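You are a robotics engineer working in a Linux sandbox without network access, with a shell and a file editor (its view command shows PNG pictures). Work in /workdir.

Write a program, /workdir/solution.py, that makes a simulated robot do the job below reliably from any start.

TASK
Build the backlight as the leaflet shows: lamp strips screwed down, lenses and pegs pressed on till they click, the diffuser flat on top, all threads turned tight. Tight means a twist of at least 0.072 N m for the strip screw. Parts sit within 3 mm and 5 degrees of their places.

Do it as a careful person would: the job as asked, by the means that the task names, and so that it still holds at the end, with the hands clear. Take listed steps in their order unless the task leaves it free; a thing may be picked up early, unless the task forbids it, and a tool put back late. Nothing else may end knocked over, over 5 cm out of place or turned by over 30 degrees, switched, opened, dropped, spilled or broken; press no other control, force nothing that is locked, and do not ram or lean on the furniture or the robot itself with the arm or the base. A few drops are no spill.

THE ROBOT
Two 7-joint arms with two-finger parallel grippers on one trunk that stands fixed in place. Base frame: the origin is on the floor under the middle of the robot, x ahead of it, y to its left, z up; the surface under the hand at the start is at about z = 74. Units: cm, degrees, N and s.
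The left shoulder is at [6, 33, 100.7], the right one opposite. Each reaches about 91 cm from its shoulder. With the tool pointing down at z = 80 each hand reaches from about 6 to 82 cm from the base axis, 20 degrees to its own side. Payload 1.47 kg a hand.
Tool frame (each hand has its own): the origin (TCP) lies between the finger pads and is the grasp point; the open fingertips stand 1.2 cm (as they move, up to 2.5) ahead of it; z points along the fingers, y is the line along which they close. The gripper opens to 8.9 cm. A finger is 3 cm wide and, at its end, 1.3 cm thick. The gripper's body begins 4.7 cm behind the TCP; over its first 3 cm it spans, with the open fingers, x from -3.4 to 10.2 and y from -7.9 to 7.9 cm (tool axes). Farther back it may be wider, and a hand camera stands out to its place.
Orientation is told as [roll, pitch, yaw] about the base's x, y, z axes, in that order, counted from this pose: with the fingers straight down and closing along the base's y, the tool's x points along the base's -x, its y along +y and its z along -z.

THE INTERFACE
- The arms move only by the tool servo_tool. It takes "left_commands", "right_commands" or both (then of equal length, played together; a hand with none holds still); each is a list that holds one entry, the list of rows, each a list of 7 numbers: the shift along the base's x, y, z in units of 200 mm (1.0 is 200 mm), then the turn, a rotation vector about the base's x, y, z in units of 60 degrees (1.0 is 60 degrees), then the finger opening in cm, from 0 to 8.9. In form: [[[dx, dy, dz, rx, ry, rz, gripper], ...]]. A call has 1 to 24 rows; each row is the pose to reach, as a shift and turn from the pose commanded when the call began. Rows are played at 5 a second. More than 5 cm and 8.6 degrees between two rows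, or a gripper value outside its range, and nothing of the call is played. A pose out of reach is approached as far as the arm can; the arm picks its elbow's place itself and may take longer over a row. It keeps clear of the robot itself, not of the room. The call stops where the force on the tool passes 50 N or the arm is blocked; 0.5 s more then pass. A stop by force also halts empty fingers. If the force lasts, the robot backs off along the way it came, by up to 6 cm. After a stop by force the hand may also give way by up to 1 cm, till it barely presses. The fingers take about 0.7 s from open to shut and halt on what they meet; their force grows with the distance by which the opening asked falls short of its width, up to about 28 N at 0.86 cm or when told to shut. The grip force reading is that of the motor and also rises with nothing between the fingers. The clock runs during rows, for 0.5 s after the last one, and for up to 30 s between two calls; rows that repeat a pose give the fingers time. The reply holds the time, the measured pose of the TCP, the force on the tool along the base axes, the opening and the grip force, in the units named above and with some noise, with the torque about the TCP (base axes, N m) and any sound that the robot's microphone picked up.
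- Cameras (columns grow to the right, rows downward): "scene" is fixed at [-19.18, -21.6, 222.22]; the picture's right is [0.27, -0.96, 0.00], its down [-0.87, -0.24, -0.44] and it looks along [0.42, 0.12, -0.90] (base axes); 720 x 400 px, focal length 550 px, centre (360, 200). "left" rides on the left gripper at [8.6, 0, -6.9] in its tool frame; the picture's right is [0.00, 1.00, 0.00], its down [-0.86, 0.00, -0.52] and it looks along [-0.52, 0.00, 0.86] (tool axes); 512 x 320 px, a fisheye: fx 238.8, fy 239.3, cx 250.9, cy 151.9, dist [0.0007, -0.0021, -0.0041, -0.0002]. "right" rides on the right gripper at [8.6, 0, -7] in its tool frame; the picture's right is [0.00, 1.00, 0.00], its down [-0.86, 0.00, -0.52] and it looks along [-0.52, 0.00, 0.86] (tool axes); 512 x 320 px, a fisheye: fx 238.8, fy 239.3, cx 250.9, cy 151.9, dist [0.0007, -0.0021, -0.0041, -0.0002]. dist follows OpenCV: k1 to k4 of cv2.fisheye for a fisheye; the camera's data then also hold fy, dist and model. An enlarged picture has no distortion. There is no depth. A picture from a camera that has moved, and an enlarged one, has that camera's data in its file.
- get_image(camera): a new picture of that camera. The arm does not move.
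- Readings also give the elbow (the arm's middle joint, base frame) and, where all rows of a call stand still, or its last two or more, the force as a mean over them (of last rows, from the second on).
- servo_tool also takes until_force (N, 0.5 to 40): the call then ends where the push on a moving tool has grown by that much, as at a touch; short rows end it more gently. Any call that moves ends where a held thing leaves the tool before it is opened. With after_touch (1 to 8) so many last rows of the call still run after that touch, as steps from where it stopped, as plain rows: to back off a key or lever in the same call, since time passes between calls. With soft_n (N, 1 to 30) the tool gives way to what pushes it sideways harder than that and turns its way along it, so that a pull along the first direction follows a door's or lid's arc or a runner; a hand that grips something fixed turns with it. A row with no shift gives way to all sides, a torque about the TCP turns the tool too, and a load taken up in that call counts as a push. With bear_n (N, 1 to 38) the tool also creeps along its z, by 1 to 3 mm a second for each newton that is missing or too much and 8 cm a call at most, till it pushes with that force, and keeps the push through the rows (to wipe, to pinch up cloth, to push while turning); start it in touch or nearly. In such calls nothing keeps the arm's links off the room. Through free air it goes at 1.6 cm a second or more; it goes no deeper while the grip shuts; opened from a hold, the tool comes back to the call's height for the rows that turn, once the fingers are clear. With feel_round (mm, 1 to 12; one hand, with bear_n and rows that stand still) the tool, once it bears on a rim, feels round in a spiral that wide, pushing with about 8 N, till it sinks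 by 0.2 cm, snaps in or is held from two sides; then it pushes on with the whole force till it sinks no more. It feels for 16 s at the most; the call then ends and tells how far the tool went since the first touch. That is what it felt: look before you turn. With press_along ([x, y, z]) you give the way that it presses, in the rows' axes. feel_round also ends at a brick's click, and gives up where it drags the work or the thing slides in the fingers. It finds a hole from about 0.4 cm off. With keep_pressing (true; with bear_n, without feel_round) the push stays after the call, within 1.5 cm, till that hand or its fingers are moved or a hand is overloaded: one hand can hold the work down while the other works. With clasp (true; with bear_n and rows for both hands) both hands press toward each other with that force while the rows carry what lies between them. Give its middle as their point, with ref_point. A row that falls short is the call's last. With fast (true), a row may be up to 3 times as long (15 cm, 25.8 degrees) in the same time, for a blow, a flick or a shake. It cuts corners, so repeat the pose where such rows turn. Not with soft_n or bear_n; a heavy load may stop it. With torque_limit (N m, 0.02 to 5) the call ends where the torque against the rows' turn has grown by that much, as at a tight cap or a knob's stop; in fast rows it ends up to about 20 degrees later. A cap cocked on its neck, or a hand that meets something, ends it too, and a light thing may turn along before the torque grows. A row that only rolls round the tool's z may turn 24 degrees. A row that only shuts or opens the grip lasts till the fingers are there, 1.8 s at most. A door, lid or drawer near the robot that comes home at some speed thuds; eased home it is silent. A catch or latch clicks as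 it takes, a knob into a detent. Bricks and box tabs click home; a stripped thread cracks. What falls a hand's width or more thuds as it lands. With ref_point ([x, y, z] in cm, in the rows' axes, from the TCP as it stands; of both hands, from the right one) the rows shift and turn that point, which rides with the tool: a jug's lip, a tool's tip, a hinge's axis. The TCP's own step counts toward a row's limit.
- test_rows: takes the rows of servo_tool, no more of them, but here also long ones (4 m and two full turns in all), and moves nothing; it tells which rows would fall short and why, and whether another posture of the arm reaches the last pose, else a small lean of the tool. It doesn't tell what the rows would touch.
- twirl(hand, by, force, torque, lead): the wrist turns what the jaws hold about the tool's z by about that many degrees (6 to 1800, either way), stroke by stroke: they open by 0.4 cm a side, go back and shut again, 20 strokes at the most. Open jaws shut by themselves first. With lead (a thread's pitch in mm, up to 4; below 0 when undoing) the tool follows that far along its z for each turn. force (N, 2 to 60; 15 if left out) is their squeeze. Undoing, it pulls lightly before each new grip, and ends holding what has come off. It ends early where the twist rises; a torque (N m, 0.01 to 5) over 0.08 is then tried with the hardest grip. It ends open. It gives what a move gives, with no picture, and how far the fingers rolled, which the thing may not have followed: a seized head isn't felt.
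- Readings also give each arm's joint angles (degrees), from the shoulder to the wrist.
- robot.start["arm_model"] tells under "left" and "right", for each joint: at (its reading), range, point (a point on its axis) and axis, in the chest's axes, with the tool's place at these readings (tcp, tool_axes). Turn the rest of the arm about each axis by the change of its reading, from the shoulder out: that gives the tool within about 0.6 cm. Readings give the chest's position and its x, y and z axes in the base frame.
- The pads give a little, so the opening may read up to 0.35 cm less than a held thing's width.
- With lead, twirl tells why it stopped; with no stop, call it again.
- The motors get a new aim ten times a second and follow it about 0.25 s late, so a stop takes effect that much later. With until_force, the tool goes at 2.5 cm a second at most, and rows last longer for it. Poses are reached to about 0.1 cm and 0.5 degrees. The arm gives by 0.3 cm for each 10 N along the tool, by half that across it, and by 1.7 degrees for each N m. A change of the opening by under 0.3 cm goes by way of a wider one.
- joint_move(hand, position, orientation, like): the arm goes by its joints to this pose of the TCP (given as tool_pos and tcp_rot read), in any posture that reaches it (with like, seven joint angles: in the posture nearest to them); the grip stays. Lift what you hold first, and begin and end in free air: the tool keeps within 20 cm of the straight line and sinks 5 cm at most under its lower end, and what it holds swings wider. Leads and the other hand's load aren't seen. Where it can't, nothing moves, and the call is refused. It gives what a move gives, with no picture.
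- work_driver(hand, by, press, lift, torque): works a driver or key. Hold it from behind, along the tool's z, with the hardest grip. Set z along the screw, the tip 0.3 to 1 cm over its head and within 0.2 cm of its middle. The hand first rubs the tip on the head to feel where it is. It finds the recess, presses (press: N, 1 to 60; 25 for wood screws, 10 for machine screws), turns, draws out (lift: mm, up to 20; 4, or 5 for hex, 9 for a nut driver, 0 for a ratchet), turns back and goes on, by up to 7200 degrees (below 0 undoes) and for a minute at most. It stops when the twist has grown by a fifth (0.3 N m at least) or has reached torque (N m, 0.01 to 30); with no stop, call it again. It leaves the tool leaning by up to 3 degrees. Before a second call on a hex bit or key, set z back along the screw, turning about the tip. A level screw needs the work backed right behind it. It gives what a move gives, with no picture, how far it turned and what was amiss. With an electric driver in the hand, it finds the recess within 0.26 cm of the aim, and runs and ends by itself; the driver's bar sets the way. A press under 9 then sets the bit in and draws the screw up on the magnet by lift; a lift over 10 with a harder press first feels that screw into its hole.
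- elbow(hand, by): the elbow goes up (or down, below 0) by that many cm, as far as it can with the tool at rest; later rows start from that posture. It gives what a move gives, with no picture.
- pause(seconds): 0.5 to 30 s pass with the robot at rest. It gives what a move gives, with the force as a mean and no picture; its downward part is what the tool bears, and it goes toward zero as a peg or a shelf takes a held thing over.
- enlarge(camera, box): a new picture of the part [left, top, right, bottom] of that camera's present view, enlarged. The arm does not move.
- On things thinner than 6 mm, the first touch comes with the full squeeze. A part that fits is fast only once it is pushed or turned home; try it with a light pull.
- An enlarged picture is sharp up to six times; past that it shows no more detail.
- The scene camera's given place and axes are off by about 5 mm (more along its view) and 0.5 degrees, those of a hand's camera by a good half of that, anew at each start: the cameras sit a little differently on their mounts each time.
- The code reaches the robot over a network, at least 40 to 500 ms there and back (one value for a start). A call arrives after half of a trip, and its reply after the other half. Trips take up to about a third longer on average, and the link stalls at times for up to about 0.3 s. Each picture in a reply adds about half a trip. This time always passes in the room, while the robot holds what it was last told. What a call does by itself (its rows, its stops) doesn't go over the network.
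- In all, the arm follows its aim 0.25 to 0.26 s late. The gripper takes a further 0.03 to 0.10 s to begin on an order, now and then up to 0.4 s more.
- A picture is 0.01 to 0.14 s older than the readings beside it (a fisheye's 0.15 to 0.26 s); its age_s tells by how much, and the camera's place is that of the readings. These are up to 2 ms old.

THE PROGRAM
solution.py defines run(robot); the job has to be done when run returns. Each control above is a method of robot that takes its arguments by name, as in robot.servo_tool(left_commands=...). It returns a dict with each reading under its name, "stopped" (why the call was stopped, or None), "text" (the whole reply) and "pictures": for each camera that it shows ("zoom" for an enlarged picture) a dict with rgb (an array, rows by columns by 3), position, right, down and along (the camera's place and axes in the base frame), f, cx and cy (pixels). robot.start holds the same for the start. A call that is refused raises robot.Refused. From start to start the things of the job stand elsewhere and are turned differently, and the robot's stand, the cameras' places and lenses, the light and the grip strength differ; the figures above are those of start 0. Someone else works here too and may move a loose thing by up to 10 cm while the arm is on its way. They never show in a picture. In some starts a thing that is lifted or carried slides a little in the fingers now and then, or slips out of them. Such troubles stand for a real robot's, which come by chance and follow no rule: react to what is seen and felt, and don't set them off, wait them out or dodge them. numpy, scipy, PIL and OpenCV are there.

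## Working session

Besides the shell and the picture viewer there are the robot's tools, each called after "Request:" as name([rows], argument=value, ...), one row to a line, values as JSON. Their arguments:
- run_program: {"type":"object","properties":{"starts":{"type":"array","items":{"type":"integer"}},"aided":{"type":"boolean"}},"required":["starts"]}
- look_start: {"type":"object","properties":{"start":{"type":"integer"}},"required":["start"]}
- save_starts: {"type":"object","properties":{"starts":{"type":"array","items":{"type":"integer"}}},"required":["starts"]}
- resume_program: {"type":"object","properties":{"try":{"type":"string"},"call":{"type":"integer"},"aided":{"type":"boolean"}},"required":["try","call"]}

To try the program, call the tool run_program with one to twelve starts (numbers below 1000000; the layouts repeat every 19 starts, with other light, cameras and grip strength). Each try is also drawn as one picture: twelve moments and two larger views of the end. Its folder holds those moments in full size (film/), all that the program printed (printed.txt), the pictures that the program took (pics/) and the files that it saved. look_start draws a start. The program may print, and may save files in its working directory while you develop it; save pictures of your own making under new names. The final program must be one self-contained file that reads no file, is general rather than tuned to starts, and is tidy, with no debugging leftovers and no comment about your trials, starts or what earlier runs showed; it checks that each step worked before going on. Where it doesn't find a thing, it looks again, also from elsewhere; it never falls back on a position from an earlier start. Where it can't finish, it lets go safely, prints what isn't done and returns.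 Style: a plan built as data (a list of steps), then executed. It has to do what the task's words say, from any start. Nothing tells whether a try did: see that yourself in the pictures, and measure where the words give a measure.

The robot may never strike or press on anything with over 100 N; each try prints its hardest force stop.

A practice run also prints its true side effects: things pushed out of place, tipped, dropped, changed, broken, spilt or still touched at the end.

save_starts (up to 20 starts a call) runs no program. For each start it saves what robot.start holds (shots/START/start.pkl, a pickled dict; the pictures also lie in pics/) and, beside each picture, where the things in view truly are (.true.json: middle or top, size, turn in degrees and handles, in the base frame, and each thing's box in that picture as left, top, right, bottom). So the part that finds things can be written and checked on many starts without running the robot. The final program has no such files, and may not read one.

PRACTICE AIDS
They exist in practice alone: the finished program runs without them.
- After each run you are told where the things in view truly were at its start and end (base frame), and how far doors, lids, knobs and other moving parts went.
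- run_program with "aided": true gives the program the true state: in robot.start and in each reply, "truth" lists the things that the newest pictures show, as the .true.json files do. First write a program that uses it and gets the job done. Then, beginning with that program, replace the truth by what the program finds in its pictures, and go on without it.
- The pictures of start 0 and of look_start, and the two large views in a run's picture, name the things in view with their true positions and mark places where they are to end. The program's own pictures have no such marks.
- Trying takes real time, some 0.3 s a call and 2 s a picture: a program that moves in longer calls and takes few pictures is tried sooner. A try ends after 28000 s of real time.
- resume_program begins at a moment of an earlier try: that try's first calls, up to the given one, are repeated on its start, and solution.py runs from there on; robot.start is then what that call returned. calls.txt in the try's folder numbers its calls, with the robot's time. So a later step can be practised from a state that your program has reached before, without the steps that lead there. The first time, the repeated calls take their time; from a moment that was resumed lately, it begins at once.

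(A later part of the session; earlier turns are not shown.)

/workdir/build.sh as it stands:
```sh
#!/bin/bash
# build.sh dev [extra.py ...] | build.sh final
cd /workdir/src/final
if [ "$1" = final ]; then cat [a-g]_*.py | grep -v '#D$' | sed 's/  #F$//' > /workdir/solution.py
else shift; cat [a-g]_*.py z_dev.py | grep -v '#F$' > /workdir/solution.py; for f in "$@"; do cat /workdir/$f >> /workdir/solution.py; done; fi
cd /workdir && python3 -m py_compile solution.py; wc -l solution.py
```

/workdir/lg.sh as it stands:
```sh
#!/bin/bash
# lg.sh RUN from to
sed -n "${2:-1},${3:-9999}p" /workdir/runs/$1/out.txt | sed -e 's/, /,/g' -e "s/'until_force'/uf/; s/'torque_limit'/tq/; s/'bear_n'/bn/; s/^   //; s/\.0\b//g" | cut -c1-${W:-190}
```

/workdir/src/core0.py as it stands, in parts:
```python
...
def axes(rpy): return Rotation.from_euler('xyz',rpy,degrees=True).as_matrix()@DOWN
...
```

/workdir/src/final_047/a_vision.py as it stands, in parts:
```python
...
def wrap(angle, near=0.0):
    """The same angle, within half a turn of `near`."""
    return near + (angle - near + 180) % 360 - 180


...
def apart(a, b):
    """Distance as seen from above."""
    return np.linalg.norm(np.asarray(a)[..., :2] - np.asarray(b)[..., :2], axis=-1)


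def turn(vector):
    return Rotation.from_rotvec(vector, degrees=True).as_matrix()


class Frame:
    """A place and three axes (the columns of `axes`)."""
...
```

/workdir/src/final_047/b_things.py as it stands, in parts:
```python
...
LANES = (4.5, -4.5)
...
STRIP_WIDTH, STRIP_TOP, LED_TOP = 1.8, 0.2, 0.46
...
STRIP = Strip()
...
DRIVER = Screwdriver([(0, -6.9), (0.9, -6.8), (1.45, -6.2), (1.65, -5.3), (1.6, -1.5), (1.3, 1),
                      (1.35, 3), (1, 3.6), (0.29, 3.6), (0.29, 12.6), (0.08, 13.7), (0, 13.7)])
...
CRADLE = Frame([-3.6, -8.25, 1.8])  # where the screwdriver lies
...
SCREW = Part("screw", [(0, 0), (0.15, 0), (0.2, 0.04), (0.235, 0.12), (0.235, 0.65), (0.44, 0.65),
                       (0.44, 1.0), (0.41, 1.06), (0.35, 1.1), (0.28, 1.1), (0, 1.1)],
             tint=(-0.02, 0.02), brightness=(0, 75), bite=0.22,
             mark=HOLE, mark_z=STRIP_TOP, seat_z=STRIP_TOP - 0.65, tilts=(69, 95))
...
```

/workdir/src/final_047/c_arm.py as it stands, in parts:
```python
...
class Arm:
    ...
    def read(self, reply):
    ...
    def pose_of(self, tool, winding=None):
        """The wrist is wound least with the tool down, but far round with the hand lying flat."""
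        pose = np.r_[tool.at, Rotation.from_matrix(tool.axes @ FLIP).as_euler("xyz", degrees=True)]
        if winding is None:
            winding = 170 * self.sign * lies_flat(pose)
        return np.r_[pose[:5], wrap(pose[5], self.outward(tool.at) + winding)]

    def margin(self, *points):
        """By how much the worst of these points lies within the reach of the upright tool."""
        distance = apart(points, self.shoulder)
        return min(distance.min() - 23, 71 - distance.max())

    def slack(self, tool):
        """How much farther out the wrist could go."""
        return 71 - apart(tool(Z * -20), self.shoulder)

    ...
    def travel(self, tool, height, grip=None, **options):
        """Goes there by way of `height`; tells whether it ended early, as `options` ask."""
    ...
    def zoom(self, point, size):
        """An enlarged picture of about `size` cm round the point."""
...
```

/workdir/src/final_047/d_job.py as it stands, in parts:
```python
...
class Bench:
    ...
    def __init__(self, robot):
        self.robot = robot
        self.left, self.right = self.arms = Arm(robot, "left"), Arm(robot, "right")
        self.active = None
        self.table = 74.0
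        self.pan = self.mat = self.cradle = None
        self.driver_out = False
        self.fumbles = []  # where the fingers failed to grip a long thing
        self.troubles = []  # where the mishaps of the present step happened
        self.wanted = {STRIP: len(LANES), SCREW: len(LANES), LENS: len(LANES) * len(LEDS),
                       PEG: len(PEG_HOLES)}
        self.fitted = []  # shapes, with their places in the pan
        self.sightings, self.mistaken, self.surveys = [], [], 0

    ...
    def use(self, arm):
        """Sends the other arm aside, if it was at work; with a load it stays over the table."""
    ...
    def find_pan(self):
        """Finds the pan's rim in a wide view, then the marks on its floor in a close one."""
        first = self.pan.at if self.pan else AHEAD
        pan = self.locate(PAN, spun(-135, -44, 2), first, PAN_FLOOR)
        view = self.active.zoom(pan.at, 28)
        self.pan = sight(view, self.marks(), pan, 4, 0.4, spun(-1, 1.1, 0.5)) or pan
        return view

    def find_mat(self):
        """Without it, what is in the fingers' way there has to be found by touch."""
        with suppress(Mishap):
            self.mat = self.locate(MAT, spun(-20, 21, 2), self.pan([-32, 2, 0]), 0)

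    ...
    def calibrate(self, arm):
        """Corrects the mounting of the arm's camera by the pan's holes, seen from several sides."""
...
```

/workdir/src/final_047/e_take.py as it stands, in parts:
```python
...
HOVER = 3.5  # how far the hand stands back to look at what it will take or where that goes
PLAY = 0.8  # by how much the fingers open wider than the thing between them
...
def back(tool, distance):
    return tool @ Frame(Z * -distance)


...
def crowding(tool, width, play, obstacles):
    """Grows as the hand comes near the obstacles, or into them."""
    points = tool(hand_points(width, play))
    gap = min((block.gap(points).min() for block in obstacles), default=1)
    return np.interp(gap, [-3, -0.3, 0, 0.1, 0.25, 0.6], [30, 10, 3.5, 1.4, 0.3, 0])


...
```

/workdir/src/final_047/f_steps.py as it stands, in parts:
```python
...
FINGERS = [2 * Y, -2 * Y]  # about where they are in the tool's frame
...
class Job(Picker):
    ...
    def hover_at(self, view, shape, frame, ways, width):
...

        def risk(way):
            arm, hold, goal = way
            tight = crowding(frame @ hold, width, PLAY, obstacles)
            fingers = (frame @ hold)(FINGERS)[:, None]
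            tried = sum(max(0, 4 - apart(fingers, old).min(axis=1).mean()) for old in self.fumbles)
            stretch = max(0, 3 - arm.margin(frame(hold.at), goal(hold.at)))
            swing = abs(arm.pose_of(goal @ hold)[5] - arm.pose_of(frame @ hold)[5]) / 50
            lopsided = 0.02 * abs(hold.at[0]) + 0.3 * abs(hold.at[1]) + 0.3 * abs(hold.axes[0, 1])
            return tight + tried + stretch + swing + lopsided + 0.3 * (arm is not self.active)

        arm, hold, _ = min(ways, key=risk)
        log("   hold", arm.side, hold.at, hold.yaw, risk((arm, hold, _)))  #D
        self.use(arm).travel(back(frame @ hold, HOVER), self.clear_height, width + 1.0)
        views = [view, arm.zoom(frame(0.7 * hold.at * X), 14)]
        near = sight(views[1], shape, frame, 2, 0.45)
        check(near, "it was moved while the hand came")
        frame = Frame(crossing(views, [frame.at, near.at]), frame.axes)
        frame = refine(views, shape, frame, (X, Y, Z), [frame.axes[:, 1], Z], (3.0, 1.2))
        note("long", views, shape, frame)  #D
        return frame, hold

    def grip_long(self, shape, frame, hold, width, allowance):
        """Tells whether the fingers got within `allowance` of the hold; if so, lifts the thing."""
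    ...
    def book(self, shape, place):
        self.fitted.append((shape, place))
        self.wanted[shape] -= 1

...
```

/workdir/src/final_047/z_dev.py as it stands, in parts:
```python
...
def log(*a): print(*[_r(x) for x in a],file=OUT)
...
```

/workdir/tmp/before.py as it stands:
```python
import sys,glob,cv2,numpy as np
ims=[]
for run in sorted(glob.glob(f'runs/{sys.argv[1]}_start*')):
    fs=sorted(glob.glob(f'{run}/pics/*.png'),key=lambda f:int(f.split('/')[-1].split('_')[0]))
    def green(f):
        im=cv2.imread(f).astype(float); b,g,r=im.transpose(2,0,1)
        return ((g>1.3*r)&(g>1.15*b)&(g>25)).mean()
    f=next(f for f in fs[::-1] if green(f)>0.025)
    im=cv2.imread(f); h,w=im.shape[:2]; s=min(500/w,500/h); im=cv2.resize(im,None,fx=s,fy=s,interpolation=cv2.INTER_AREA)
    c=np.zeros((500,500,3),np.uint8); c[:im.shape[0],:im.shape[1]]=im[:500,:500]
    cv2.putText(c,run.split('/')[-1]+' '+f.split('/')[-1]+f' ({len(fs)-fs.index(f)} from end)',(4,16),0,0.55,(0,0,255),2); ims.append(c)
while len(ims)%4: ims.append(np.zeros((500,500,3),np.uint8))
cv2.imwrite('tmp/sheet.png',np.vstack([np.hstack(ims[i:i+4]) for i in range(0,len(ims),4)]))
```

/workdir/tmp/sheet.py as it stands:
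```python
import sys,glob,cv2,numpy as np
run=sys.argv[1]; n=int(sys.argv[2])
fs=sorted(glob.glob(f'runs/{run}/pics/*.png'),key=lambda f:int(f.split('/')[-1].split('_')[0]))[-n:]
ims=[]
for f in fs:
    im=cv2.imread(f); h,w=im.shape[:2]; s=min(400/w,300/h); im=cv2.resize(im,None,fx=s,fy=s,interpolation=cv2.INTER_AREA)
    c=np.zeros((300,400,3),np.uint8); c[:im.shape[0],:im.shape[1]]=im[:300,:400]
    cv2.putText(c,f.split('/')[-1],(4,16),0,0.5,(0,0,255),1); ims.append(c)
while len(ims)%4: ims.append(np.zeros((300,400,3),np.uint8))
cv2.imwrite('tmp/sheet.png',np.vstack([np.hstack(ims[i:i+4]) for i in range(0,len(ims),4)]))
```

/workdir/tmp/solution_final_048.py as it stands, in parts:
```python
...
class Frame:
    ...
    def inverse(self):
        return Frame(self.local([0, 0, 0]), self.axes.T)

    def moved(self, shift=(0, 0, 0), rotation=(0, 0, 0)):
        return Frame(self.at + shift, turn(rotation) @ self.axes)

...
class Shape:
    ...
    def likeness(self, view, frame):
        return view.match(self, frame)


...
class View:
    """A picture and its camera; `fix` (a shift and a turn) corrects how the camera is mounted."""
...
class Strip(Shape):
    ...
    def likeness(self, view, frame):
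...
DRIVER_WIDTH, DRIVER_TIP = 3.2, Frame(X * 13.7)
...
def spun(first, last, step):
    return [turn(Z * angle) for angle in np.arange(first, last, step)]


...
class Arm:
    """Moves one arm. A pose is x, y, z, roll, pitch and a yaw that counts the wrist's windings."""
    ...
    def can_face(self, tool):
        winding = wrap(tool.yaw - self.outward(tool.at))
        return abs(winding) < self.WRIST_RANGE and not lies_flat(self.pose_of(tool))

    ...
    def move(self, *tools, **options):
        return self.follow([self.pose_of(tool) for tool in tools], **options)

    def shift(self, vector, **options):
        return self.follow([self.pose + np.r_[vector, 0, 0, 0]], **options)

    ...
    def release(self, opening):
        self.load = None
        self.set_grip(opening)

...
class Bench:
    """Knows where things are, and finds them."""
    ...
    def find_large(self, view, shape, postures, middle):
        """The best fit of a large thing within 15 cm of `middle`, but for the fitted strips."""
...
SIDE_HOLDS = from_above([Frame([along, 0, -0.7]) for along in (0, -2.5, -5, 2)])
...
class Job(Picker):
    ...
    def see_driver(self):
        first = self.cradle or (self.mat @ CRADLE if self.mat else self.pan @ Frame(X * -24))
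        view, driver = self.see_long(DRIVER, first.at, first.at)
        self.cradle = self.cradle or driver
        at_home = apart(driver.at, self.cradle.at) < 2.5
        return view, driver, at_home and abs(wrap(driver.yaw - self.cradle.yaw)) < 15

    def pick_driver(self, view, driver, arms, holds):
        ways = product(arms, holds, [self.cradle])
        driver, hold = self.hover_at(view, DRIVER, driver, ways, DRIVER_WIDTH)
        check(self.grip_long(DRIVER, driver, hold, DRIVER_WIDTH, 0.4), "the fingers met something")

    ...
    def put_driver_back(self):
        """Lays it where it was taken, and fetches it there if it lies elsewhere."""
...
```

```bash
cd /workdir; python3 - <<'E'
exec(open('ed.py').read())
import inspect
print(open('ed.py').read())
E
python3 - <<'E'
import re
p='/workdir/src/final/f_steps.py'; s=open(p).read()
a=s.index("        def risk(way):"); b=s.index("        views = [view, arm.zoom(frame(0.7")
new='''        def risk(way):
            arm, hold, goal = way
            tool = frame @ hold
            tight = crowding(tool, width, PLAY, obstacles)
            fingers = tool(FINGERS)[:, None]
            tried = sum(max(0, 4 - apart(fingers, old).min(axis=1).mean()) for old in self.fumbles)
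            tried += sum(5 for other, old in self.dead_ends if other is arm
                         and apart(old.at, tool.at) < 8 and abs(wrap(old.yaw - tool.yaw)) < 30)
            stretch = max(0, 3 - min(arm.margin(tool.at, goal(hold.at)), arm.slack(tool)))
            swing = abs(arm.pose_of(goal @ hold)[5] - arm.pose_of(tool)[5]) / 50
            lopsided = 0.02 * abs(hold.at[0]) + 0.3 * abs(hold.at[1]) + 0.3 * abs(hold.axes[0, 1])
            return tight + tried + stretch + swing + lopsided + 0.3 * (arm is not self.active)

        arm, hold, _ = min(ways, key=risk)
        log("   hold", arm.side, hold.at, hold.yaw, risk((arm, hold, _)))  #D
        [log("      way", w[0].side, w[1].at, w[1].yaw, risk(w), w[0].margin(frame(w[1].at)), w[0].slack(frame @ w[1])) for w in ways if shape is DRIVER]  #D
        try:
            self.use(arm).travel(back(frame @ hold, HOVER), self.clear_height, width + 1.0)
        except Mishap:
            self.dead_ends.append((arm, frame @ hold))
            raise
'''
s=s[:a]+new+s[b:]; open(p,'w').write(s)
p='/workdir/src/final/d_job.py'; s=open(p).read()
s=s.replace("        self.troubles = []  # where","        self.dead_ends = []  # the arms, with the poses at long things that they did not get to\n        self.troubles = []  # where")
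open(p,'w').write(s)
E
cat > tmp/pre159.py <<'E'
def dev_filter(job, plan):
    job.active = job.right
    job.find_pan()
    for arm in job.right, job.left:
        job.calibrate(arm)
    job.find_mat()
    for lane in LANES:
        job.book(STRIP, np.array([0, lane, STRIP_TOP])); job.book(SCREW, [0, lane, SCREW.seat_z])
    job.cradle = job.mat @ CRADLE
    log('cradle', job.cradle.at, job.cradle.yaw)
    job.driver_out = True
    job.troubles.append(job.pan([14, 0, 0]) * 0 + [57, -13, 80])
    return plan[7:10]
ATTEMPTS = 3
E
./build.sh dev tmp/pre159.py; diff src/final_047/f_steps.py src/final/f_steps.py; python3 tmp/before.py 049
```

```text
def sub(f,a,b,cnt=1):
    p='/workdir/src/final/'+f; s=open(p).read(); assert a in s,(f,a); open(p,'w').write(s.replace(a,b,cnt))
def between(f,a,b,new):
    p='/workdir/src/final/'+f; s=open(p).read(); i=s.index(a); j=s.index(b,i); open(p,'w').write(s[:i]+new+s[j:])

2329 solution.py
93,94c93,95
<             tight = crowding(frame @ hold, width, PLAY, obstacles)
<             fingers = (frame @ hold)(FINGERS)[:, None]
---
>             tool = frame @ hold
>             tight = crowding(tool, width, PLAY, obstacles)
>             fingers = tool(FINGERS)[:, None]
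96,97c97,100
<             stretch = max(0, 3 - arm.margin(frame(hold.at), goal(hold.at)))
<             swing = abs(arm.pose_of(goal @ hold)[5] - arm.pose_of(frame @ hold)[5]) / 50
---
>             tried += sum(5 for other, old in self.dead_ends if other is arm
>                          and apart(old.at, tool.at) < 8 and abs(wrap(old.yaw - tool.yaw)) < 30)
>             stretch = max(0, 3 - min(arm.margin(tool.at, goal(hold.at)), arm.slack(tool)))
>             swing = abs(arm.pose_of(goal @ hold)[5] - arm.pose_of(tool)[5]) / 50
103c106,111
<         self.use(arm).travel(back(frame @ hold, HOVER), self.clear_height, width + 1.0)
---
>         [log("      way", w[0].side, w[1].at, w[1].yaw, risk(w), w[0].margin(frame(w[1].at)), w[0].slack(frame @ w[1])) for w in ways if shape is DRIVER]  #D
>         try:
>             self.use(arm).travel(back(frame @ hold, HOVER), self.clear_height, width + 1.0)
>         except Mishap:
>             self.dead_ends.append((arm, frame @ hold))
>             raise
```

View /workdir/tmp/sheet.png

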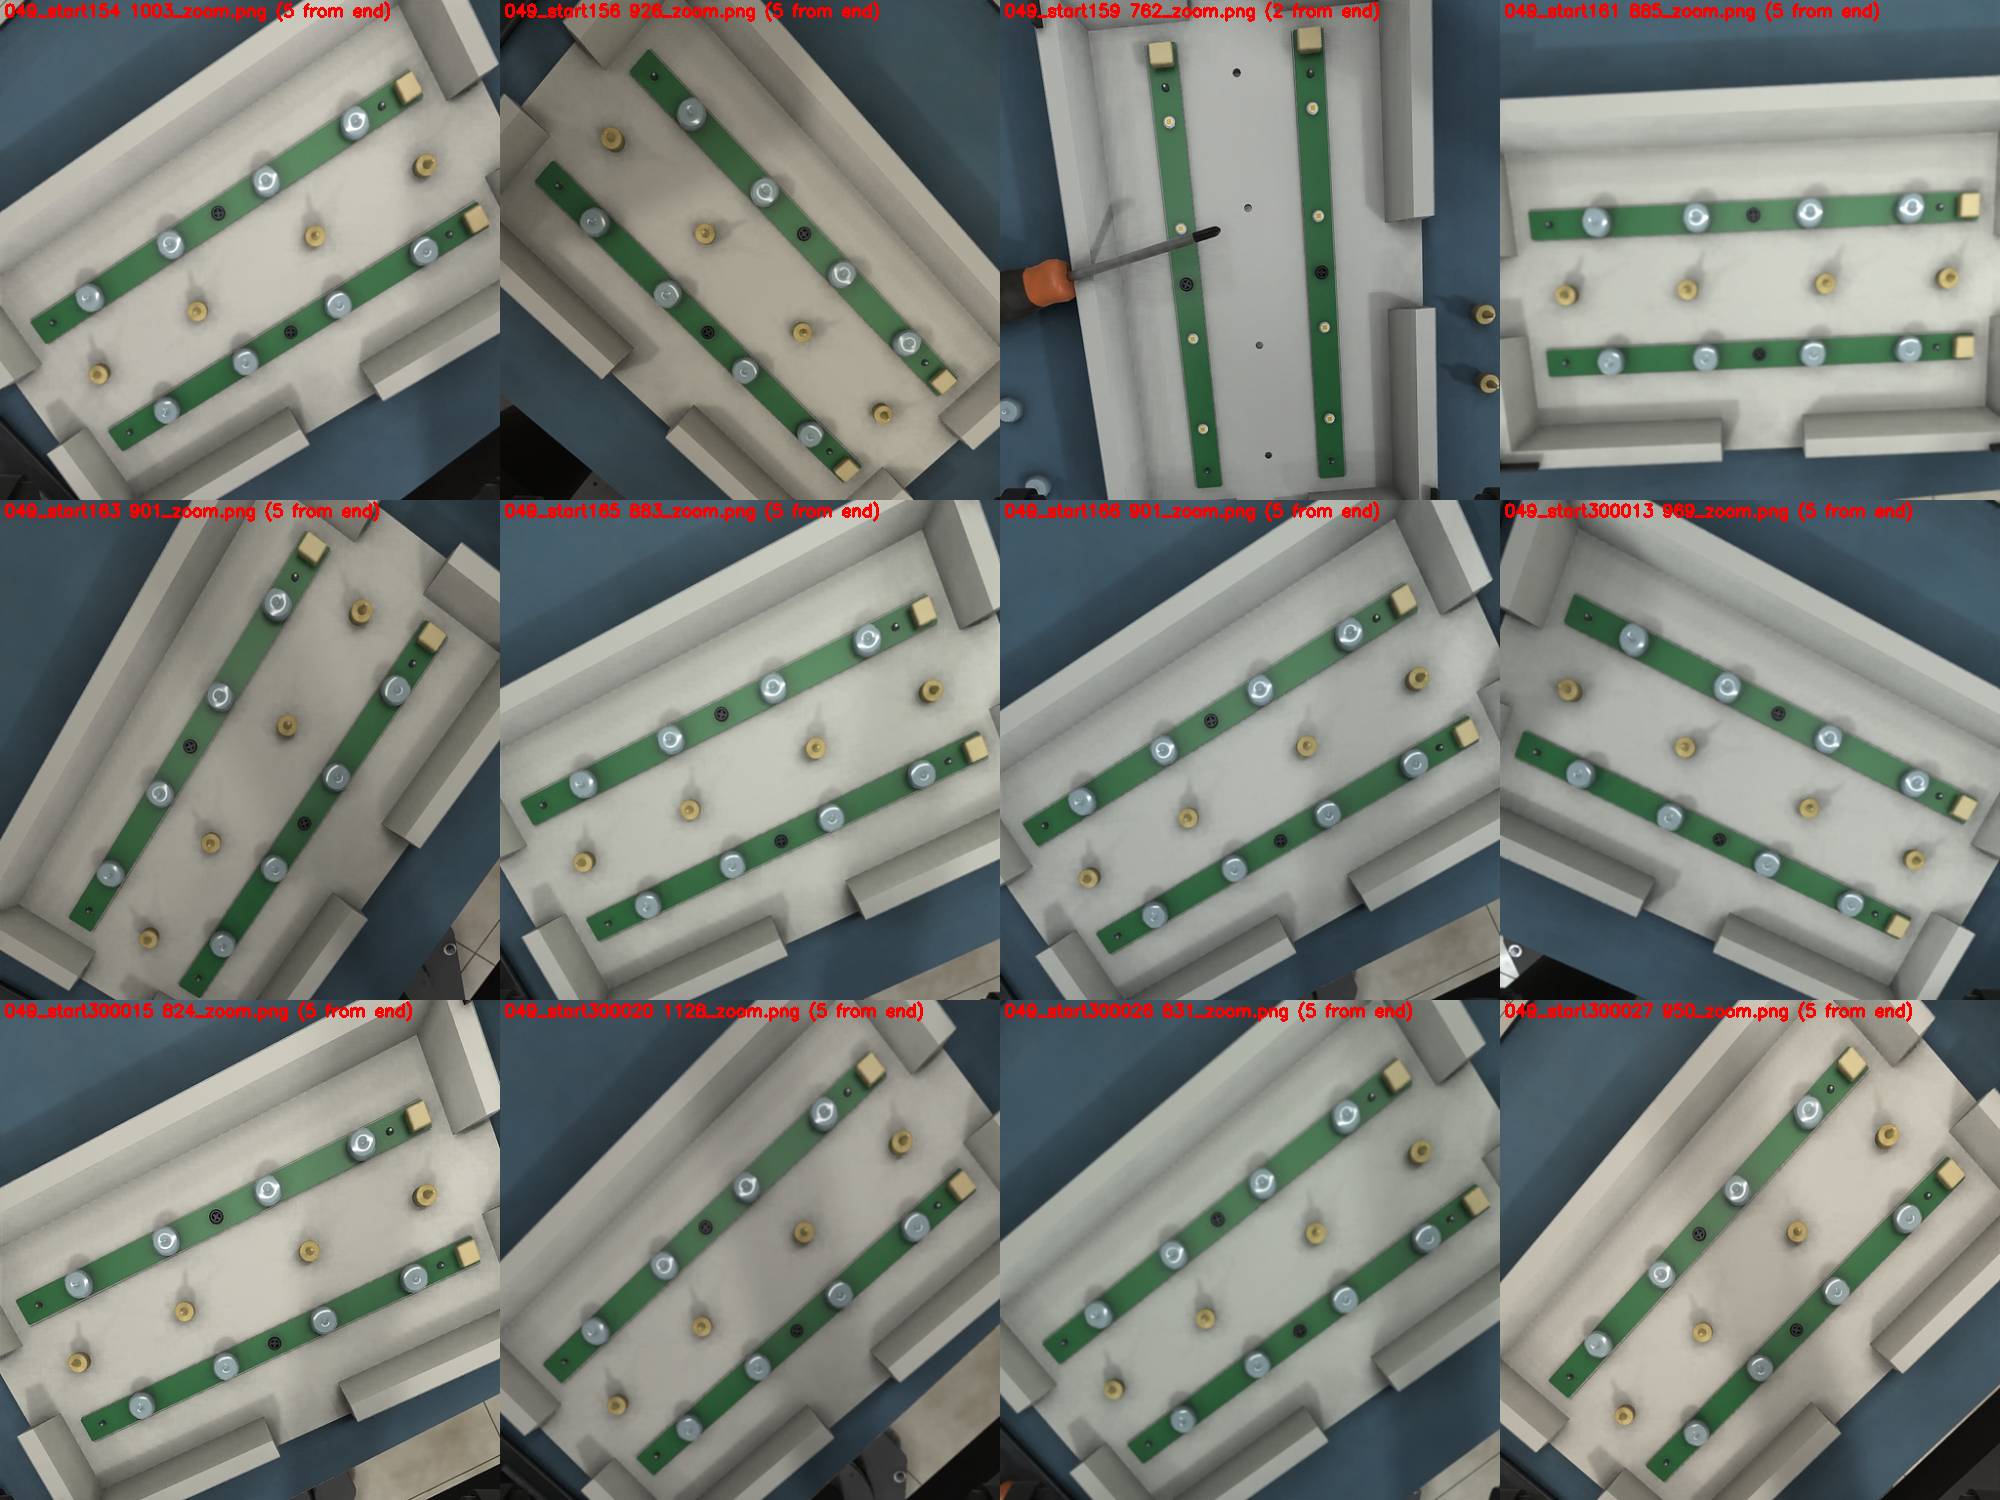

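Request:
resume_program(try="049_start159", call=409, aided=false)

```text
start 159: the program ran to its end; ended at 1034 s after 151 calls; force stops 0; side effects: none; picture: runs/050_start159/film.png
truly, at the start (base frame, cm): backlight pan middle [42.1, -14.8, 76.0], turned -90.0 degrees; diffuser plate middle [42.3, -48.8, 77.1], turned 169.0 degrees; lamp strip middle [44.8, 25.7, 76.1], turned 0.0 degrees; lamp strip middle [44.8, 22.3, 76.1], turned 0.0 degrees; lamp lens middle [27.1, 24.0, 74.4], turned -79.0 degrees; lamp lens middle [60.1, -1.7, 74.4], turned -90.0 degrees; lamp lens middle [27.3, 8.0, 74.4], turned 72.0 degrees; lamp lens middle [51.2, 30.7, 74.4], turned 159.0 degrees; lamp lens middle [31.1, 10.4, 74.8], turned -92.0 degrees; lamp lens middle [33.5, 29.5, 74.4], turned 32.0 degrees; lamp lens middle [60.6, -21.7, 74.4], turned -64.0 degrees; lamp lens middle [60.9, -7.8, 74.4], turned 42.0 degrees; support peg middle [32.3, 16.6, 75.8], turned 71.0 degrees; support peg middle [27.2, -10.1, 75.4], turned -7.0 degrees; support peg middle [39.6, 17.8, 75.8], turned -112.0 degrees; support peg middle [27.1, -5.4, 75.4], turned 157.0 degrees
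truly, at the end (base frame, cm): backlight pan middle [42.3, -14.7, 76.0], turned -94.0 degrees; diffuser plate middle [42.3, -48.8, 77.1], turned 169.0 degrees; lamp strip middle [46.8, -15.0, 75.4], turned -94.0 degrees; lamp strip middle [37.9, -14.4, 75.4], turned -94.0 degrees; strip screw middle [37.8, -14.4, 74.9], turned -122.0 degrees; lamp lens middle [27.1, 24.0, 74.4], turned -79.0 degrees; lamp lens middle [60.1, -1.7, 74.4], turned -90.0 degrees; lamp lens middle [27.3, 8.0, 74.4], turned 72.0 degrees; lamp lens middle [51.2, 30.7, 74.4], turned 159.0 degrees; lamp lens middle [31.1, 10.3, 74.8], turned -92.0 degrees; lamp lens middle [33.5, 29.5, 74.4], turned 32.0 degrees; lamp lens middle [60.6, -21.7, 74.4], turned -64.0 degrees; lamp lens middle [60.9, -7.8, 74.4], turned 42.0 degrees; support peg middle [32.3, 16.5, 75.8], turned 71.0 degrees; support peg middle [27.2, -10.1, 75.4], turned -7.0 degrees; support peg middle [39.6, 17.7, 75.8], turned -112.0 degrees
```

```bash
cd /workdir; W=190 ./lg.sh 050_start159 1 140
```

```text
locate PAN [3] [0.8] [42.29,-14.81,74.88] y-94.3 t0
sight PAN_MARKS [4] [0.75] [42.34,-14.77,74.88] y-94.3 t0 d [0.04,0.04,0]
calibrated right 16 [-0.04,-0.08,-0,0.26,0.06,-0.15,0,0.15,0.19] [0,0.24,0.44]
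calibrated left 18 [-0.23,-0.01,-0.13,-0.07,-0.18,0.13,-0.03,-0.08,-0.11] [0.01,0.2,0.39]
locate MAT [15] [0.92] [44.75,16.38,74] y0.3 t0
cradle [41.2,8.11,75.8] 0.34
== turn a screw tight (4.5,)
locate DRIVER [16] [0.76] [51.29,-3.39,77.88] y-117.4 t11
sight DRIVER [17] [0.8] [51.35,-3.42,77.88] y-117.2 t11 d [0.06,-0.02,0]
sight DRIVER [17] [-0.45] [52.26,-2.3,77.88] y64.2 t11 d [0.97,1.09,0]
ends DRIVER [17] [0.8] [51.36,-3.41,77.88] y-117.2 t11
hold left [0,0,1.8] 0 2.35
   way left [0,0,1.8] 0 2.35 12.76 11.82
   way left [0,0,1.8] 180 4.85 12.76 11.82
   way left [-2.5,0,1.8] 0 2.4 13.22 12.43
   way left [-2.5,0,1.8] 180 4.9 13.22 12.43
   way left [-5,0,1.8] 0 2.45 13.57 12.95
   way left [-5,0,1.8] 180 4.95 13.57 12.95
   way left [2,0,1.8] 0 2.39 12.33 11.26
   way left [2,0,1.8] 180 4.89 12.33 11.26
   way right [0,0,1.8] 0 2.65 17.16 20.56
   way right [0,0,1.8] 180 2.65 17.16 20.56
   way right [-2.5,0,1.8] 0 2.7 15.02 18.47
   way right [-2.5,0,1.8] 180 2.7 15.02 18.47
   way right [-5,0,1.8] 0 2.75 12.86 16.35
   way right [-5,0,1.8] 180 2.75 12.86 16.35
   way right [2,0,1.8] 0 2.69 18.85 22.21
   way right [2,0,1.8] 180 2.69 18.85 22.21
sight DRIVER [18] [0.07] [51.49,-3.07,77.88] y-117.2 t11 d [0.13,0.34,0]
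long DRIVER [17,18] [0.78,0.09] [51.36,-3.39,78.15] y-117.2 t12
> l {uf: 4} [51.04,-3.95,81.37,-0.3,12,-117.5] F [0.1,0.2,-0.1] w 4.18 
settled 0 [0.02,-0.04,0.01,0.3,-0.35,0.3]
> l {uf: 3} [51.22,-3.78,79.92,0.3,11.5,-117.3] F [-0.2,0.2,0.4] w 4.18 
settled 5 [0.03,-0.05,-0.02,-0.2,-0.15,0]
grasp 3.38 [3.2] [0.04,-0,1.81]
> l {uf: 4.5} [51.16,-3.75,82.94,-0.3,11.8,-117.3] F [0.3,-0.7,-0.5] w 3.38 
> l {uf: 2.5} [41.21,8.22,77.93,0.5,0.3,0.1] F [-0.9,0.2,0.6] w 3.38 STOP
locate DRIVER [19] NONE
locate DRIVER [20] NONE
locate DRIVER [21] [0.78] [41.31,8.82,75.28] y1.7 t6
sight DRIVER [22] [0.78] [41.28,8.36,75.28] y1.6 t6 d [-0.03,-0.46,0]
sight DRIVER [22] [-0.54] [41.55,7.19,75.28] y-178.4 t6 d [0.24,-1.63,0]
ends DRIVER [22] [0.76] [41.24,8.37,75.92] y1.7 t0
hold left [0,0,1.8] 0 12.15
   way left [0,0,1.8] 0 12.15 20 28
sight DRIVER [23] [0] [41.22,8.32,75.92] y1.7 t0 d [-0.02,-0.04,0]
long DRIVER [22,23] [0.79,0.05] [41.19,8.32,75.64] y1.8 t3
> l {uf: 4} [41.42,8.35,79.03,0.1,2.4,1.7] F [0.4,0.1,0.3] w 4.2 
settled 1 [-0.02,-0.02,0.02,-0.1,0.18,0.14]
> l {uf: 3} [41.2,8.32,77.48,-0.2,3.1,2.1] F [-0.2,-0.3,0.2] w 4.2 
settled 1 [-0.01,0.05,-0,0,0.18,-0.26]
grasp 3.31 [3.2] [-0.01,-0,1.8]
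> l {uf: 4.5} [41.3,8.31,80.48,-0,2.5,2.1] F [0.2,1,-1.5] w 3.31 
> r {uf: 4} [39.97,-3.17,98.54,25.3,0.4,-0.4] F [-0.6,0,-0.2] w 5.69 
settled 0 [0.05,0.03,0.02,-0.09,-0.02,0.21]
> r {uf: 3} [40.06,-2.45,97.26,24.9,0.6,0.1] F [-0.1,-0.4,-0.5] w 5.69 
settled 5 [-0,0.08,0.03,-0.19,0.08,0.01]
grasp 3.01 [3.2] [-0.01,-0,5.7]
sight MIDDLE_HOLES [24] [0.98] [42.32,-14.6,74.88] y-94.1 t0 d [0.01,0.1,0]
> r {uf: 2} [42.25,-14.86,95.13,-0.3,0.2,26.3] F [0.3,0,-1.1] w 3.01 
> r {uf: 2} [42.28,-14.76,94.61,-0.4,0.2,26.3] F [0.3,0,0] w 3.01 STOP
bit [0.66,0.62,0.58,0.64,0.79,0.78]
aim [-0.2,0.22,19.73] 0.33
pointed 2 [0.03,0.04,-0.02]
> r {uf: 2} [46.62,-15.05,95.02,0.5,-0.6,89] F [-0.8,-0.2,0.3] w 3.01 STOP
touched [0.13,4.37,0.41]
> r {bn: 8,tq: 0.14} [46.79,-14.86,94.93,0.5,-0.8,57] F [0.3,0.1,-0.4] w 2.94 STOP
stroke 31.82 True depth 0.33 [-0.11,4.56,0.32] [0.3,0.1,-0.4]
> r {bn: 8,tq: 0.14} [46.89,-14.84,94.89,0.5,-0.9,50.4] F [0,-0.4,-0.2] w 2.94 STOP
again 38.42 True
-- done; call 97 t 928.3 rt 790
== turn a screw tight (-4.5,)
sight MIDDLE_HOLES [26] [0.98] [42.35,-14.61,74.88] y-94 t0 d [0.03,-0.01,0]
> r {uf: 2} [42.33,-14.5,95.65,0.1,0.2,27.2] F [-0.3,-0.3,-1] w 2.94 
> r {uf: 2} [42.37,-14.58,94.63,0.1,0.2,27.2] F [0,-0.6,-0.6] w 2.94 STOP
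bit [0.61,0.6,0.56,0.74,0.84,0.73]
aim [-0.64,0.16,19.75] 0.02
pointed 1 [0.03,-0.01,0.03]
> r {uf: 2} [37.88,-14.33,95.18,0.4,-1.8,95.3] F [-0.6,-1.2,0.4] w 2.94 STOP
touched [0.05,-4.45,0.54]
> r {bn: 8,tq: 0.14} [38.03,-14.23,95.19,0.8,-2.2,-36.7] F [0.7,1,6.3] w 2.94 
stroke 132.03 False depth 0.1 [-0.11,-4.18,0.55] [0.7,1,6.3]
sight MIDDLE_HOLES [28] [0.98] [42.32,-14.61,74.88] y-94.1 t0 d [-0.03,0.01,0]
> r {uf: 2} [42.41,-14.53,95.57,-0.1,0,26.9] F [-0.8,0.1,-0.3] w 2.94 
> r {uf: 2} [42.4,-14.46,94.62,-0.1,0,26.9] F [0,-0.6,0.7] w 2.94 STOP
bit [0.62,0.61,0.58,0.74,0.84,0.73]
aim [-0.58,0.13,19.74] -0.01
pointed 0 [-0,-0.01,0.06]
> r {uf: 2} [37.86,-14.34,95.08,0.6,-1.6,95.4] F [-0.2,-0.3,-0.4] w 2.94 STOP
touched [0.1,-4.54,0.45]
> r {bn: 8,tq: 0.14} [38.05,-14.36,94.89,0.7,-1.8,73.6] F [-0.1,0.4,-0.8] w 2.94 STOP
stroke 21.71 True depth 0.39 [0,-4.37,0.26] [-0.1,0.4,-0.8]
> r {bn: 8,tq: 0.14} [38.07,-14.26,94.88,0.7,-1.8,67.1] F [-0.3,0.4,0.1] w 2.94 STOP
again 28.21 True
-- done; call 124 t 974.6 rt 843
== put the screwdriver back ()
> l {uf: 4} [39.94,2.99,93.4,0.2,64.7,90.4] F [-0.7,1.2,-0.5] w 5.67 
settled 5 [0.08,-0.05,-0.05,0.41,-0.11,0.35]
> l {uf: 3} [40.01,1.63,92.74,-0.6,64.8,89.6] F [-0.3,-0.4,0.1] w 5.67 
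settled 0 [-0.01,-0,0.05,0.31,-0.01,0.25]
grasp 3.29 [3.2] [-0.05,-0,1.78]
> l {uf: 2.5} [41.26,8.13,77.91,-0.1,0.2,0.2] F [-0.3,-0.4,0.9] w 3.29 STOP
locate DRIVER [30] [0.74] [40.92,8.24,75.92] y1.4 t0
sight DRIVER [31] [0.78] [40.95,8.25,75.92] y1.4 t0 d [0.04,0.01,0]
sight DRIVER [31] [-0.52] [42.41,6.84,75.92] y-175.5 t0 d [1.49,-1.4,0]
ends DRIVER [31] [0.78] [40.96,8.24,75.92] y1.4 t0
-- done; call 148 t 1025.3 rt 889
> l {uf: 5} [34.55,5.42,103.28,-0,-18.7,24.9] F [0,0.1,-0.4] w 8.83 
```

```bash
cd /workdir; cat > tmp/pre159.py <<'E'
def dev_filter(job, plan):
    job.active = job.right
    job.right.fix = np.array([-0.04,-0.08,-0,0.26,0.06,-0.15]); job.left.fix = np.array([-0.23,-0.01,-0.13,-0.07,-0.18,0.13])
    job.mat = Frame([44.75,16.38,74], turn(Z*0.3))
    for lane in LANES:
        job.book(STRIP, np.array([0, lane, STRIP_TOP])); job.book(SCREW, [0, lane, SCREW.seat_z])
    job.find_pan()
    job.cradle = job.mat @ CRADLE
    job.driver_out = True
    job.troubles.append(np.array([57, -13, 80.]))
    return plan[9:10]
ATTEMPTS = 3
E
./build.sh dev tmp/pre159.py; python3 tmp/sheet.py 050_start159 40
```

```text
2327 solution.py
```

Request:
resume_program(try="049_start159", call=409, aided=false)

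```text
start 159: the program ran to its end; ended at 806 s after 32 calls; force stops 0; side effects: none; picture: runs/051_start159/film.png
truly, at the start (base frame, cm): backlight pan middle [42.1, -14.8, 76.0], turned -90.0 degrees; diffuser plate middle [42.3, -48.8, 77.1], turned 169.0 degrees; lamp strip middle [44.8, 25.7, 76.1], turned 0.0 degrees; lamp strip middle [44.8, 22.3, 76.1], turned 0.0 degrees; lamp lens middle [27.1, 24.0, 74.4], turned -79.0 degrees; lamp lens middle [60.1, -1.7, 74.4], turned -90.0 degrees; lamp lens middle [27.3, 8.0, 74.4], turned 72.0 degrees; lamp lens middle [51.2, 30.7, 74.4], turned 159.0 degrees; lamp lens middle [31.1, 10.4, 74.8], turned -92.0 degrees; lamp lens middle [33.5, 29.5, 74.4], turned 32.0 degrees; lamp lens middle [60.6, -21.7, 74.4], turned -64.0 degrees; lamp lens middle [60.9, -7.8, 74.4], turned 42.0 degrees; support peg middle [32.3, 16.6, 75.8], turned 71.0 degrees; support peg middle [27.2, -10.1, 75.4], turned -7.0 degrees; support peg middle [39.6, 17.8, 75.8], turned -112.0 degrees; support peg middle [27.1, -5.4, 75.4], turned 157.0 degrees
truly, at the end (base frame, cm): backlight pan middle [42.3, -14.7, 76.0], turned -94.0 degrees; diffuser plate middle [42.3, -48.8, 77.1], turned 169.0 degrees; lamp strip middle [46.8, -15.0, 75.4], turned -94.0 degrees; lamp strip middle [37.9, -14.3, 75.4], turned -94.0 degrees; lamp lens middle [27.1, 24.0, 74.4], turned -79.0 degrees; lamp lens middle [60.1, -1.7, 74.4], turned -90.0 degrees; lamp lens middle [27.3, 8.0, 74.4], turned 72.0 degrees; lamp lens middle [51.2, 30.7, 74.4], turned 159.0 degrees; lamp lens middle [31.1, 10.3, 74.8], turned -92.0 degrees; lamp lens middle [33.5, 29.5, 74.4], turned 32.0 degrees; lamp lens middle [60.6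, -21.7, 74.4], turned -64.0 degrees; lamp lens middle [60.9, -7.8, 74.4], turned 42.0 degrees; support peg middle [32.3, 16.5, 75.8], turned 71.0 degrees; support peg middle [27.2, -10.1, 75.4], turned -7.0 degrees; support peg middle [39.6, 17.7, 75.8], turned -112.0 degrees; support peg middle [27.1, -5.4, 75.4], turned 157.0 degrees
```

```bash
cd /workdir; W=190 ./lg.sh 051_start159 1 140
```

```text
locate PAN [3] [0.8] [42.22,-14.52,74.88] y-94.2 t0
sight PAN_MARKS [4] [0.96] [42.27,-14.54,74.88] y-94.1 t0 d [0.05,-0.02,0]
== put the screwdriver back ()
locate DRIVER [5] [0.7] [51.26,-3.19,77.88] y-117.2 t11
sight DRIVER [6] [0.79] [51.3,-3.35,77.88] y-117.3 t11 d [0.04,-0.17,0]
sight DRIVER [6] [-0.51] [52.21,-2.29,77.88] y64.2 t11 d [0.94,0.9,0]
ends DRIVER [6] [0.79] [51.28,-3.38,77.88] y-117.2 t11
hold right [0,0,1.8] 0 2.35
   way left [0,0,1.8] 0 2.65 12.85 11.9
   way left [0,0,1.8] 180 5.15 12.85 11.9
   way left [-2.5,0,1.8] 0 2.7 13.3 12.51
   way left [-2.5,0,1.8] 180 5.2 13.3 12.51
   way left [-5,0,1.8] 0 2.75 13.66 13.03
   way left [-5,0,1.8] 180 5.25 13.66 13.03
   way left [2,0,1.8] 0 2.69 12.41 11.34
   way left [2,0,1.8] 180 5.19 12.41 11.34
   way right [0,0,1.8] 0 2.35 17.2 20.61
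   way right [0,0,1.8] 180 2.35 17.2 20.61
   way right [-2.5,0,1.8] 0 2.4 15.06 18.52
   way right [-2.5,0,1.8] 180 2.4 15.06 18.52
   way right [-5,0,1.8] 0 2.45 12.9 16.4
   way right [-5,0,1.8] 180 2.45 12.9 16.4
   way right [2,0,1.8] 0 2.39 18.89 22.26
   way right [2,0,1.8] 180 2.39 18.89 22.26
sight DRIVER [7] [0.05] [51.53,-3.03,77.88] y-117.2 t11 d [0.25,0.35,0]
long DRIVER [6,7] [0.78,0.04] [51.35,-3.37,78.07] y-117.3 t13
> r {uf: 4} [51.1,-4,81.24,0.4,12.5,-117.4] F [0.5,0,-0.6] w 4.2 
settled 1 [0.02,-0.02,0.04,0.2,0.01,0.26]
> r {uf: 3} [51.12,-3.7,79.84,0.2,12.5,-117.1] F [0.4,0.6,-0.3] w 4.2 
settled 0 [0.05,-0.02,-0.01,-0.2,0.01,-0.24]
grasp 3.37 [3.2] [-0.01,-0,1.82]
> r {uf: 4.5} [51.14,-3.66,82.88,0.2,12.5,-117.1] F [-0.3,-0.4,-0.9] w 3.37 
> r {uf: 2.5} [41.2,8.05,78.11,0.2,0.2,0.3] F [0.1,0.7,0.4] w 3.37 STOP
locate DRIVER [8] NONE
locate DRIVER [9] NONE
locate DRIVER [10] [0.74] [41.21,8.71,75.92] y0.5 t0
sight DRIVER [11] [0.78] [41.23,8.29,75.92] y0.2 t0 d [0.02,-0.43,0]
sight DRIVER [11] [-0.53] [42.54,7.32,75.92] y-178.8 t0 d [1.32,-1.39,0]
ends DRIVER [11] [0.78] [41.23,8.28,75.92] y0.2 t0
-- done; call 29 t 796 rt 92
> r {uf: 5} [35.95,13.12,103.36,0,-18.8,-40.2] F [0.2,0.9,-0.1] w 8.87 
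```

```bash
cd /workdir; cat > tmp/fit159.py <<'E'
import json,sys,numpy as np
from PIL import Image
src=open('tmp/solution_final_048.py').read()
import types; M=types.ModuleType('m'); sys.modules['m']=M; exec(src,M.__dict__); globals().update({k:v for k,v in M.__dict__.items() if not k.startswith('__')})
p=json.load(open('runs/049_start159/pics/754_zoom.json')); p['rgb']=np.array(Image.open('runs/049_start159/pics/754_zoom.png').convert('RGB'))
v=View(p)
b=Bench.__new__(Bench); b.table=74.0; b.pan=Frame([42.2,-14.5,74.9],turn(Z*-93)); b.mat=None; b.fitted=[]
for f in b.find_large(v,DRIVER,spun(0,360,2),np.array([56,-13,77.])): print(f.at,f.yaw,f.tilt,f.axes.round(3).tolist(),DRIVER.likeness(v,f))
import pickle; pickle.dump((f.at.tolist(),f.axes.tolist()),open('tmp/f159.pkl','wb'))
open('tmp/pre159.py','w').write('''
FALLEN = Frame(%r, np.array(%r))
def stage(job):
    view, driver, _ = job.see_driver()
    job.pick_driver(view, driver, [job.right], SIDE_HOLDS)
    arm = job.right
    if not arm.can_face(FALLEN @ arm.held.inverse()): log('CANNOT FACE')
    arm.travel(FALLEN.moved(Z * 2.0) @ arm.held.inverse(), job.clear_height + 3)
    arm.shift(Z * -2.6, step=0.25, until_force=2)
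    arm.release(DRIVER_WIDTH + 1.0)
    arm.move(back(arm.tool, 5))
    job.use(job.left)
def back_again(job):
    job.troubles.append(np.array([57, -13, 80.]))
    job.put_driver_back()
def no_slack(job):
    route = Arm.route; real = Arm.slack
    import inspect
    Arm.slack = lambda s, t: 99 if inspect.stack()[1].function == 'risk' else real(s, t)
def dev_filter(job, plan):
    job.active = job.right
    job.right.fix = np.array([-0.04,-0.08,-0,0.26,0.06,-0.15]); job.left.fix = np.array([-0.23,-0.01,-0.13,-0.07,-0.18,0.13])
    job.mat = Frame([44.75,16.38,74], turn(Z*0.3))
    for lane in LANES:
        job.book(STRIP, np.array([0, lane, STRIP_TOP])); job.book(SCREW, [0, lane, SCREW.seat_z])
    job.find_pan()
    job.cradle = job.mat @ CRADLE
    job.driver_out = True
    job.troubles.append(np.array([51, -5, 80.]))
    def stage_first(job):
        view, driver, _ = job.see_driver()
        job.pick_driver(view, driver, [job.right], [SIDE_HOLDS[1]])
        arm = job.right
        arm.travel(FALLEN.moved(Z * 2.0) @ arm.held.inverse(), job.clear_height + 3)
        arm.shift(Z * -2.6, step=0.25, until_force=2)
        arm.release(DRIVER_WIDTH + 1.0)
        arm.move(back(arm.tool, 5))
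        job.use(job.left)
    return [('stage', stage_first, ()), ('no slack', no_slack, ()), ('back', back_again, ())]
ATTEMPTS = 3
''' % (f.at.tolist(), f.axes.tolist()))
E
python3 tmp/fit159.py && ./build.sh dev tmp/pre159.py
```

```text
[ 56.89739363 -15.53721987  77.23394915] -172.37739888646124 16.04281826366306 [[-0.953, 0.133, 0.274], [-0.127, -0.991, 0.037], [0.276, 0.0, 0.961]] 0.8170468462576337
2355 solution.py
```

Request:
resume_program(try="049_start159", call=409, aided=false)

```text
start 159: the program ran to its end; ended at 956 s after 96 calls; force stops 0; side effects: none; picture: runs/052_start159/film.png
truly, at the start (base frame, cm): backlight pan middle [42.1, -14.8, 76.0], turned -90.0 degrees; diffuser plate middle [42.3, -48.8, 77.1], turned 169.0 degrees; lamp strip middle [44.8, 25.7, 76.1], turned 0.0 degrees; lamp strip middle [44.8, 22.3, 76.1], turned 0.0 degrees; lamp lens middle [27.1, 24.0, 74.4], turned -79.0 degrees; lamp lens middle [60.1, -1.7, 74.4], turned -90.0 degrees; lamp lens middle [27.3, 8.0, 74.4], turned 72.0 degrees; lamp lens middle [51.2, 30.7, 74.4], turned 159.0 degrees; lamp lens middle [31.1, 10.4, 74.8], turned -92.0 degrees; lamp lens middle [33.5, 29.5, 74.4], turned 32.0 degrees; lamp lens middle [60.6, -21.7, 74.4], turned -64.0 degrees; lamp lens middle [60.9, -7.8, 74.4], turned 42.0 degrees; support peg middle [32.3, 16.6, 75.8], turned 71.0 degrees; support peg middle [27.2, -10.1, 75.4], turned -7.0 degrees; support peg middle [39.6, 17.8, 75.8], turned -112.0 degrees; support peg middle [27.1, -5.4, 75.4], turned 157.0 degrees
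truly, at the end (base frame, cm): backlight pan middle [42.3, -14.7, 76.0], turned -94.0 degrees; diffuser plate middle [42.3, -48.8, 77.1], turned 169.0 degrees; lamp strip middle [46.8, -15.0, 75.4], turned -94.0 degrees; lamp strip middle [37.8, -14.3, 75.4], turned -94.0 degrees; strip screw middle [46.8, -15.0, 74.9], turned -128.0 degrees; strip screw middle [37.8, -14.4, 74.9], turned -110.0 degrees; lamp lens middle [27.1, 24.0, 74.4], turned -79.0 degrees; lamp lens middle [60.1, -1.7, 74.4], turned -90.0 degrees; lamp lens middle [27.3, 8.0, 74.4], turned 72.0 degrees; lamp lens middle [51.2, 30.7, 74.4], turned 159.0 degrees; lamp lens middle [31.1, 10.3, 74.8], turned -92.0 degrees; lamp lens middle [33.5, 29.5, 74.4], turned 32.0 degrees; lamp lens middle [60.6, -21.7, 74.4], turned -64.0 degrees; lamp lens middle [60.9, -7.8, 74.4], turned 42.0 degrees; support peg middle [32.3, 16.5, 75.8], turned 71.0 degrees; support peg middle [27.2, -10.1, 75.4], turned -7.0 degrees
stage: the right hand lost what it held
back: the left arm fell short
back: the left arm fell short
back: the fingers met something
Not done: back
```

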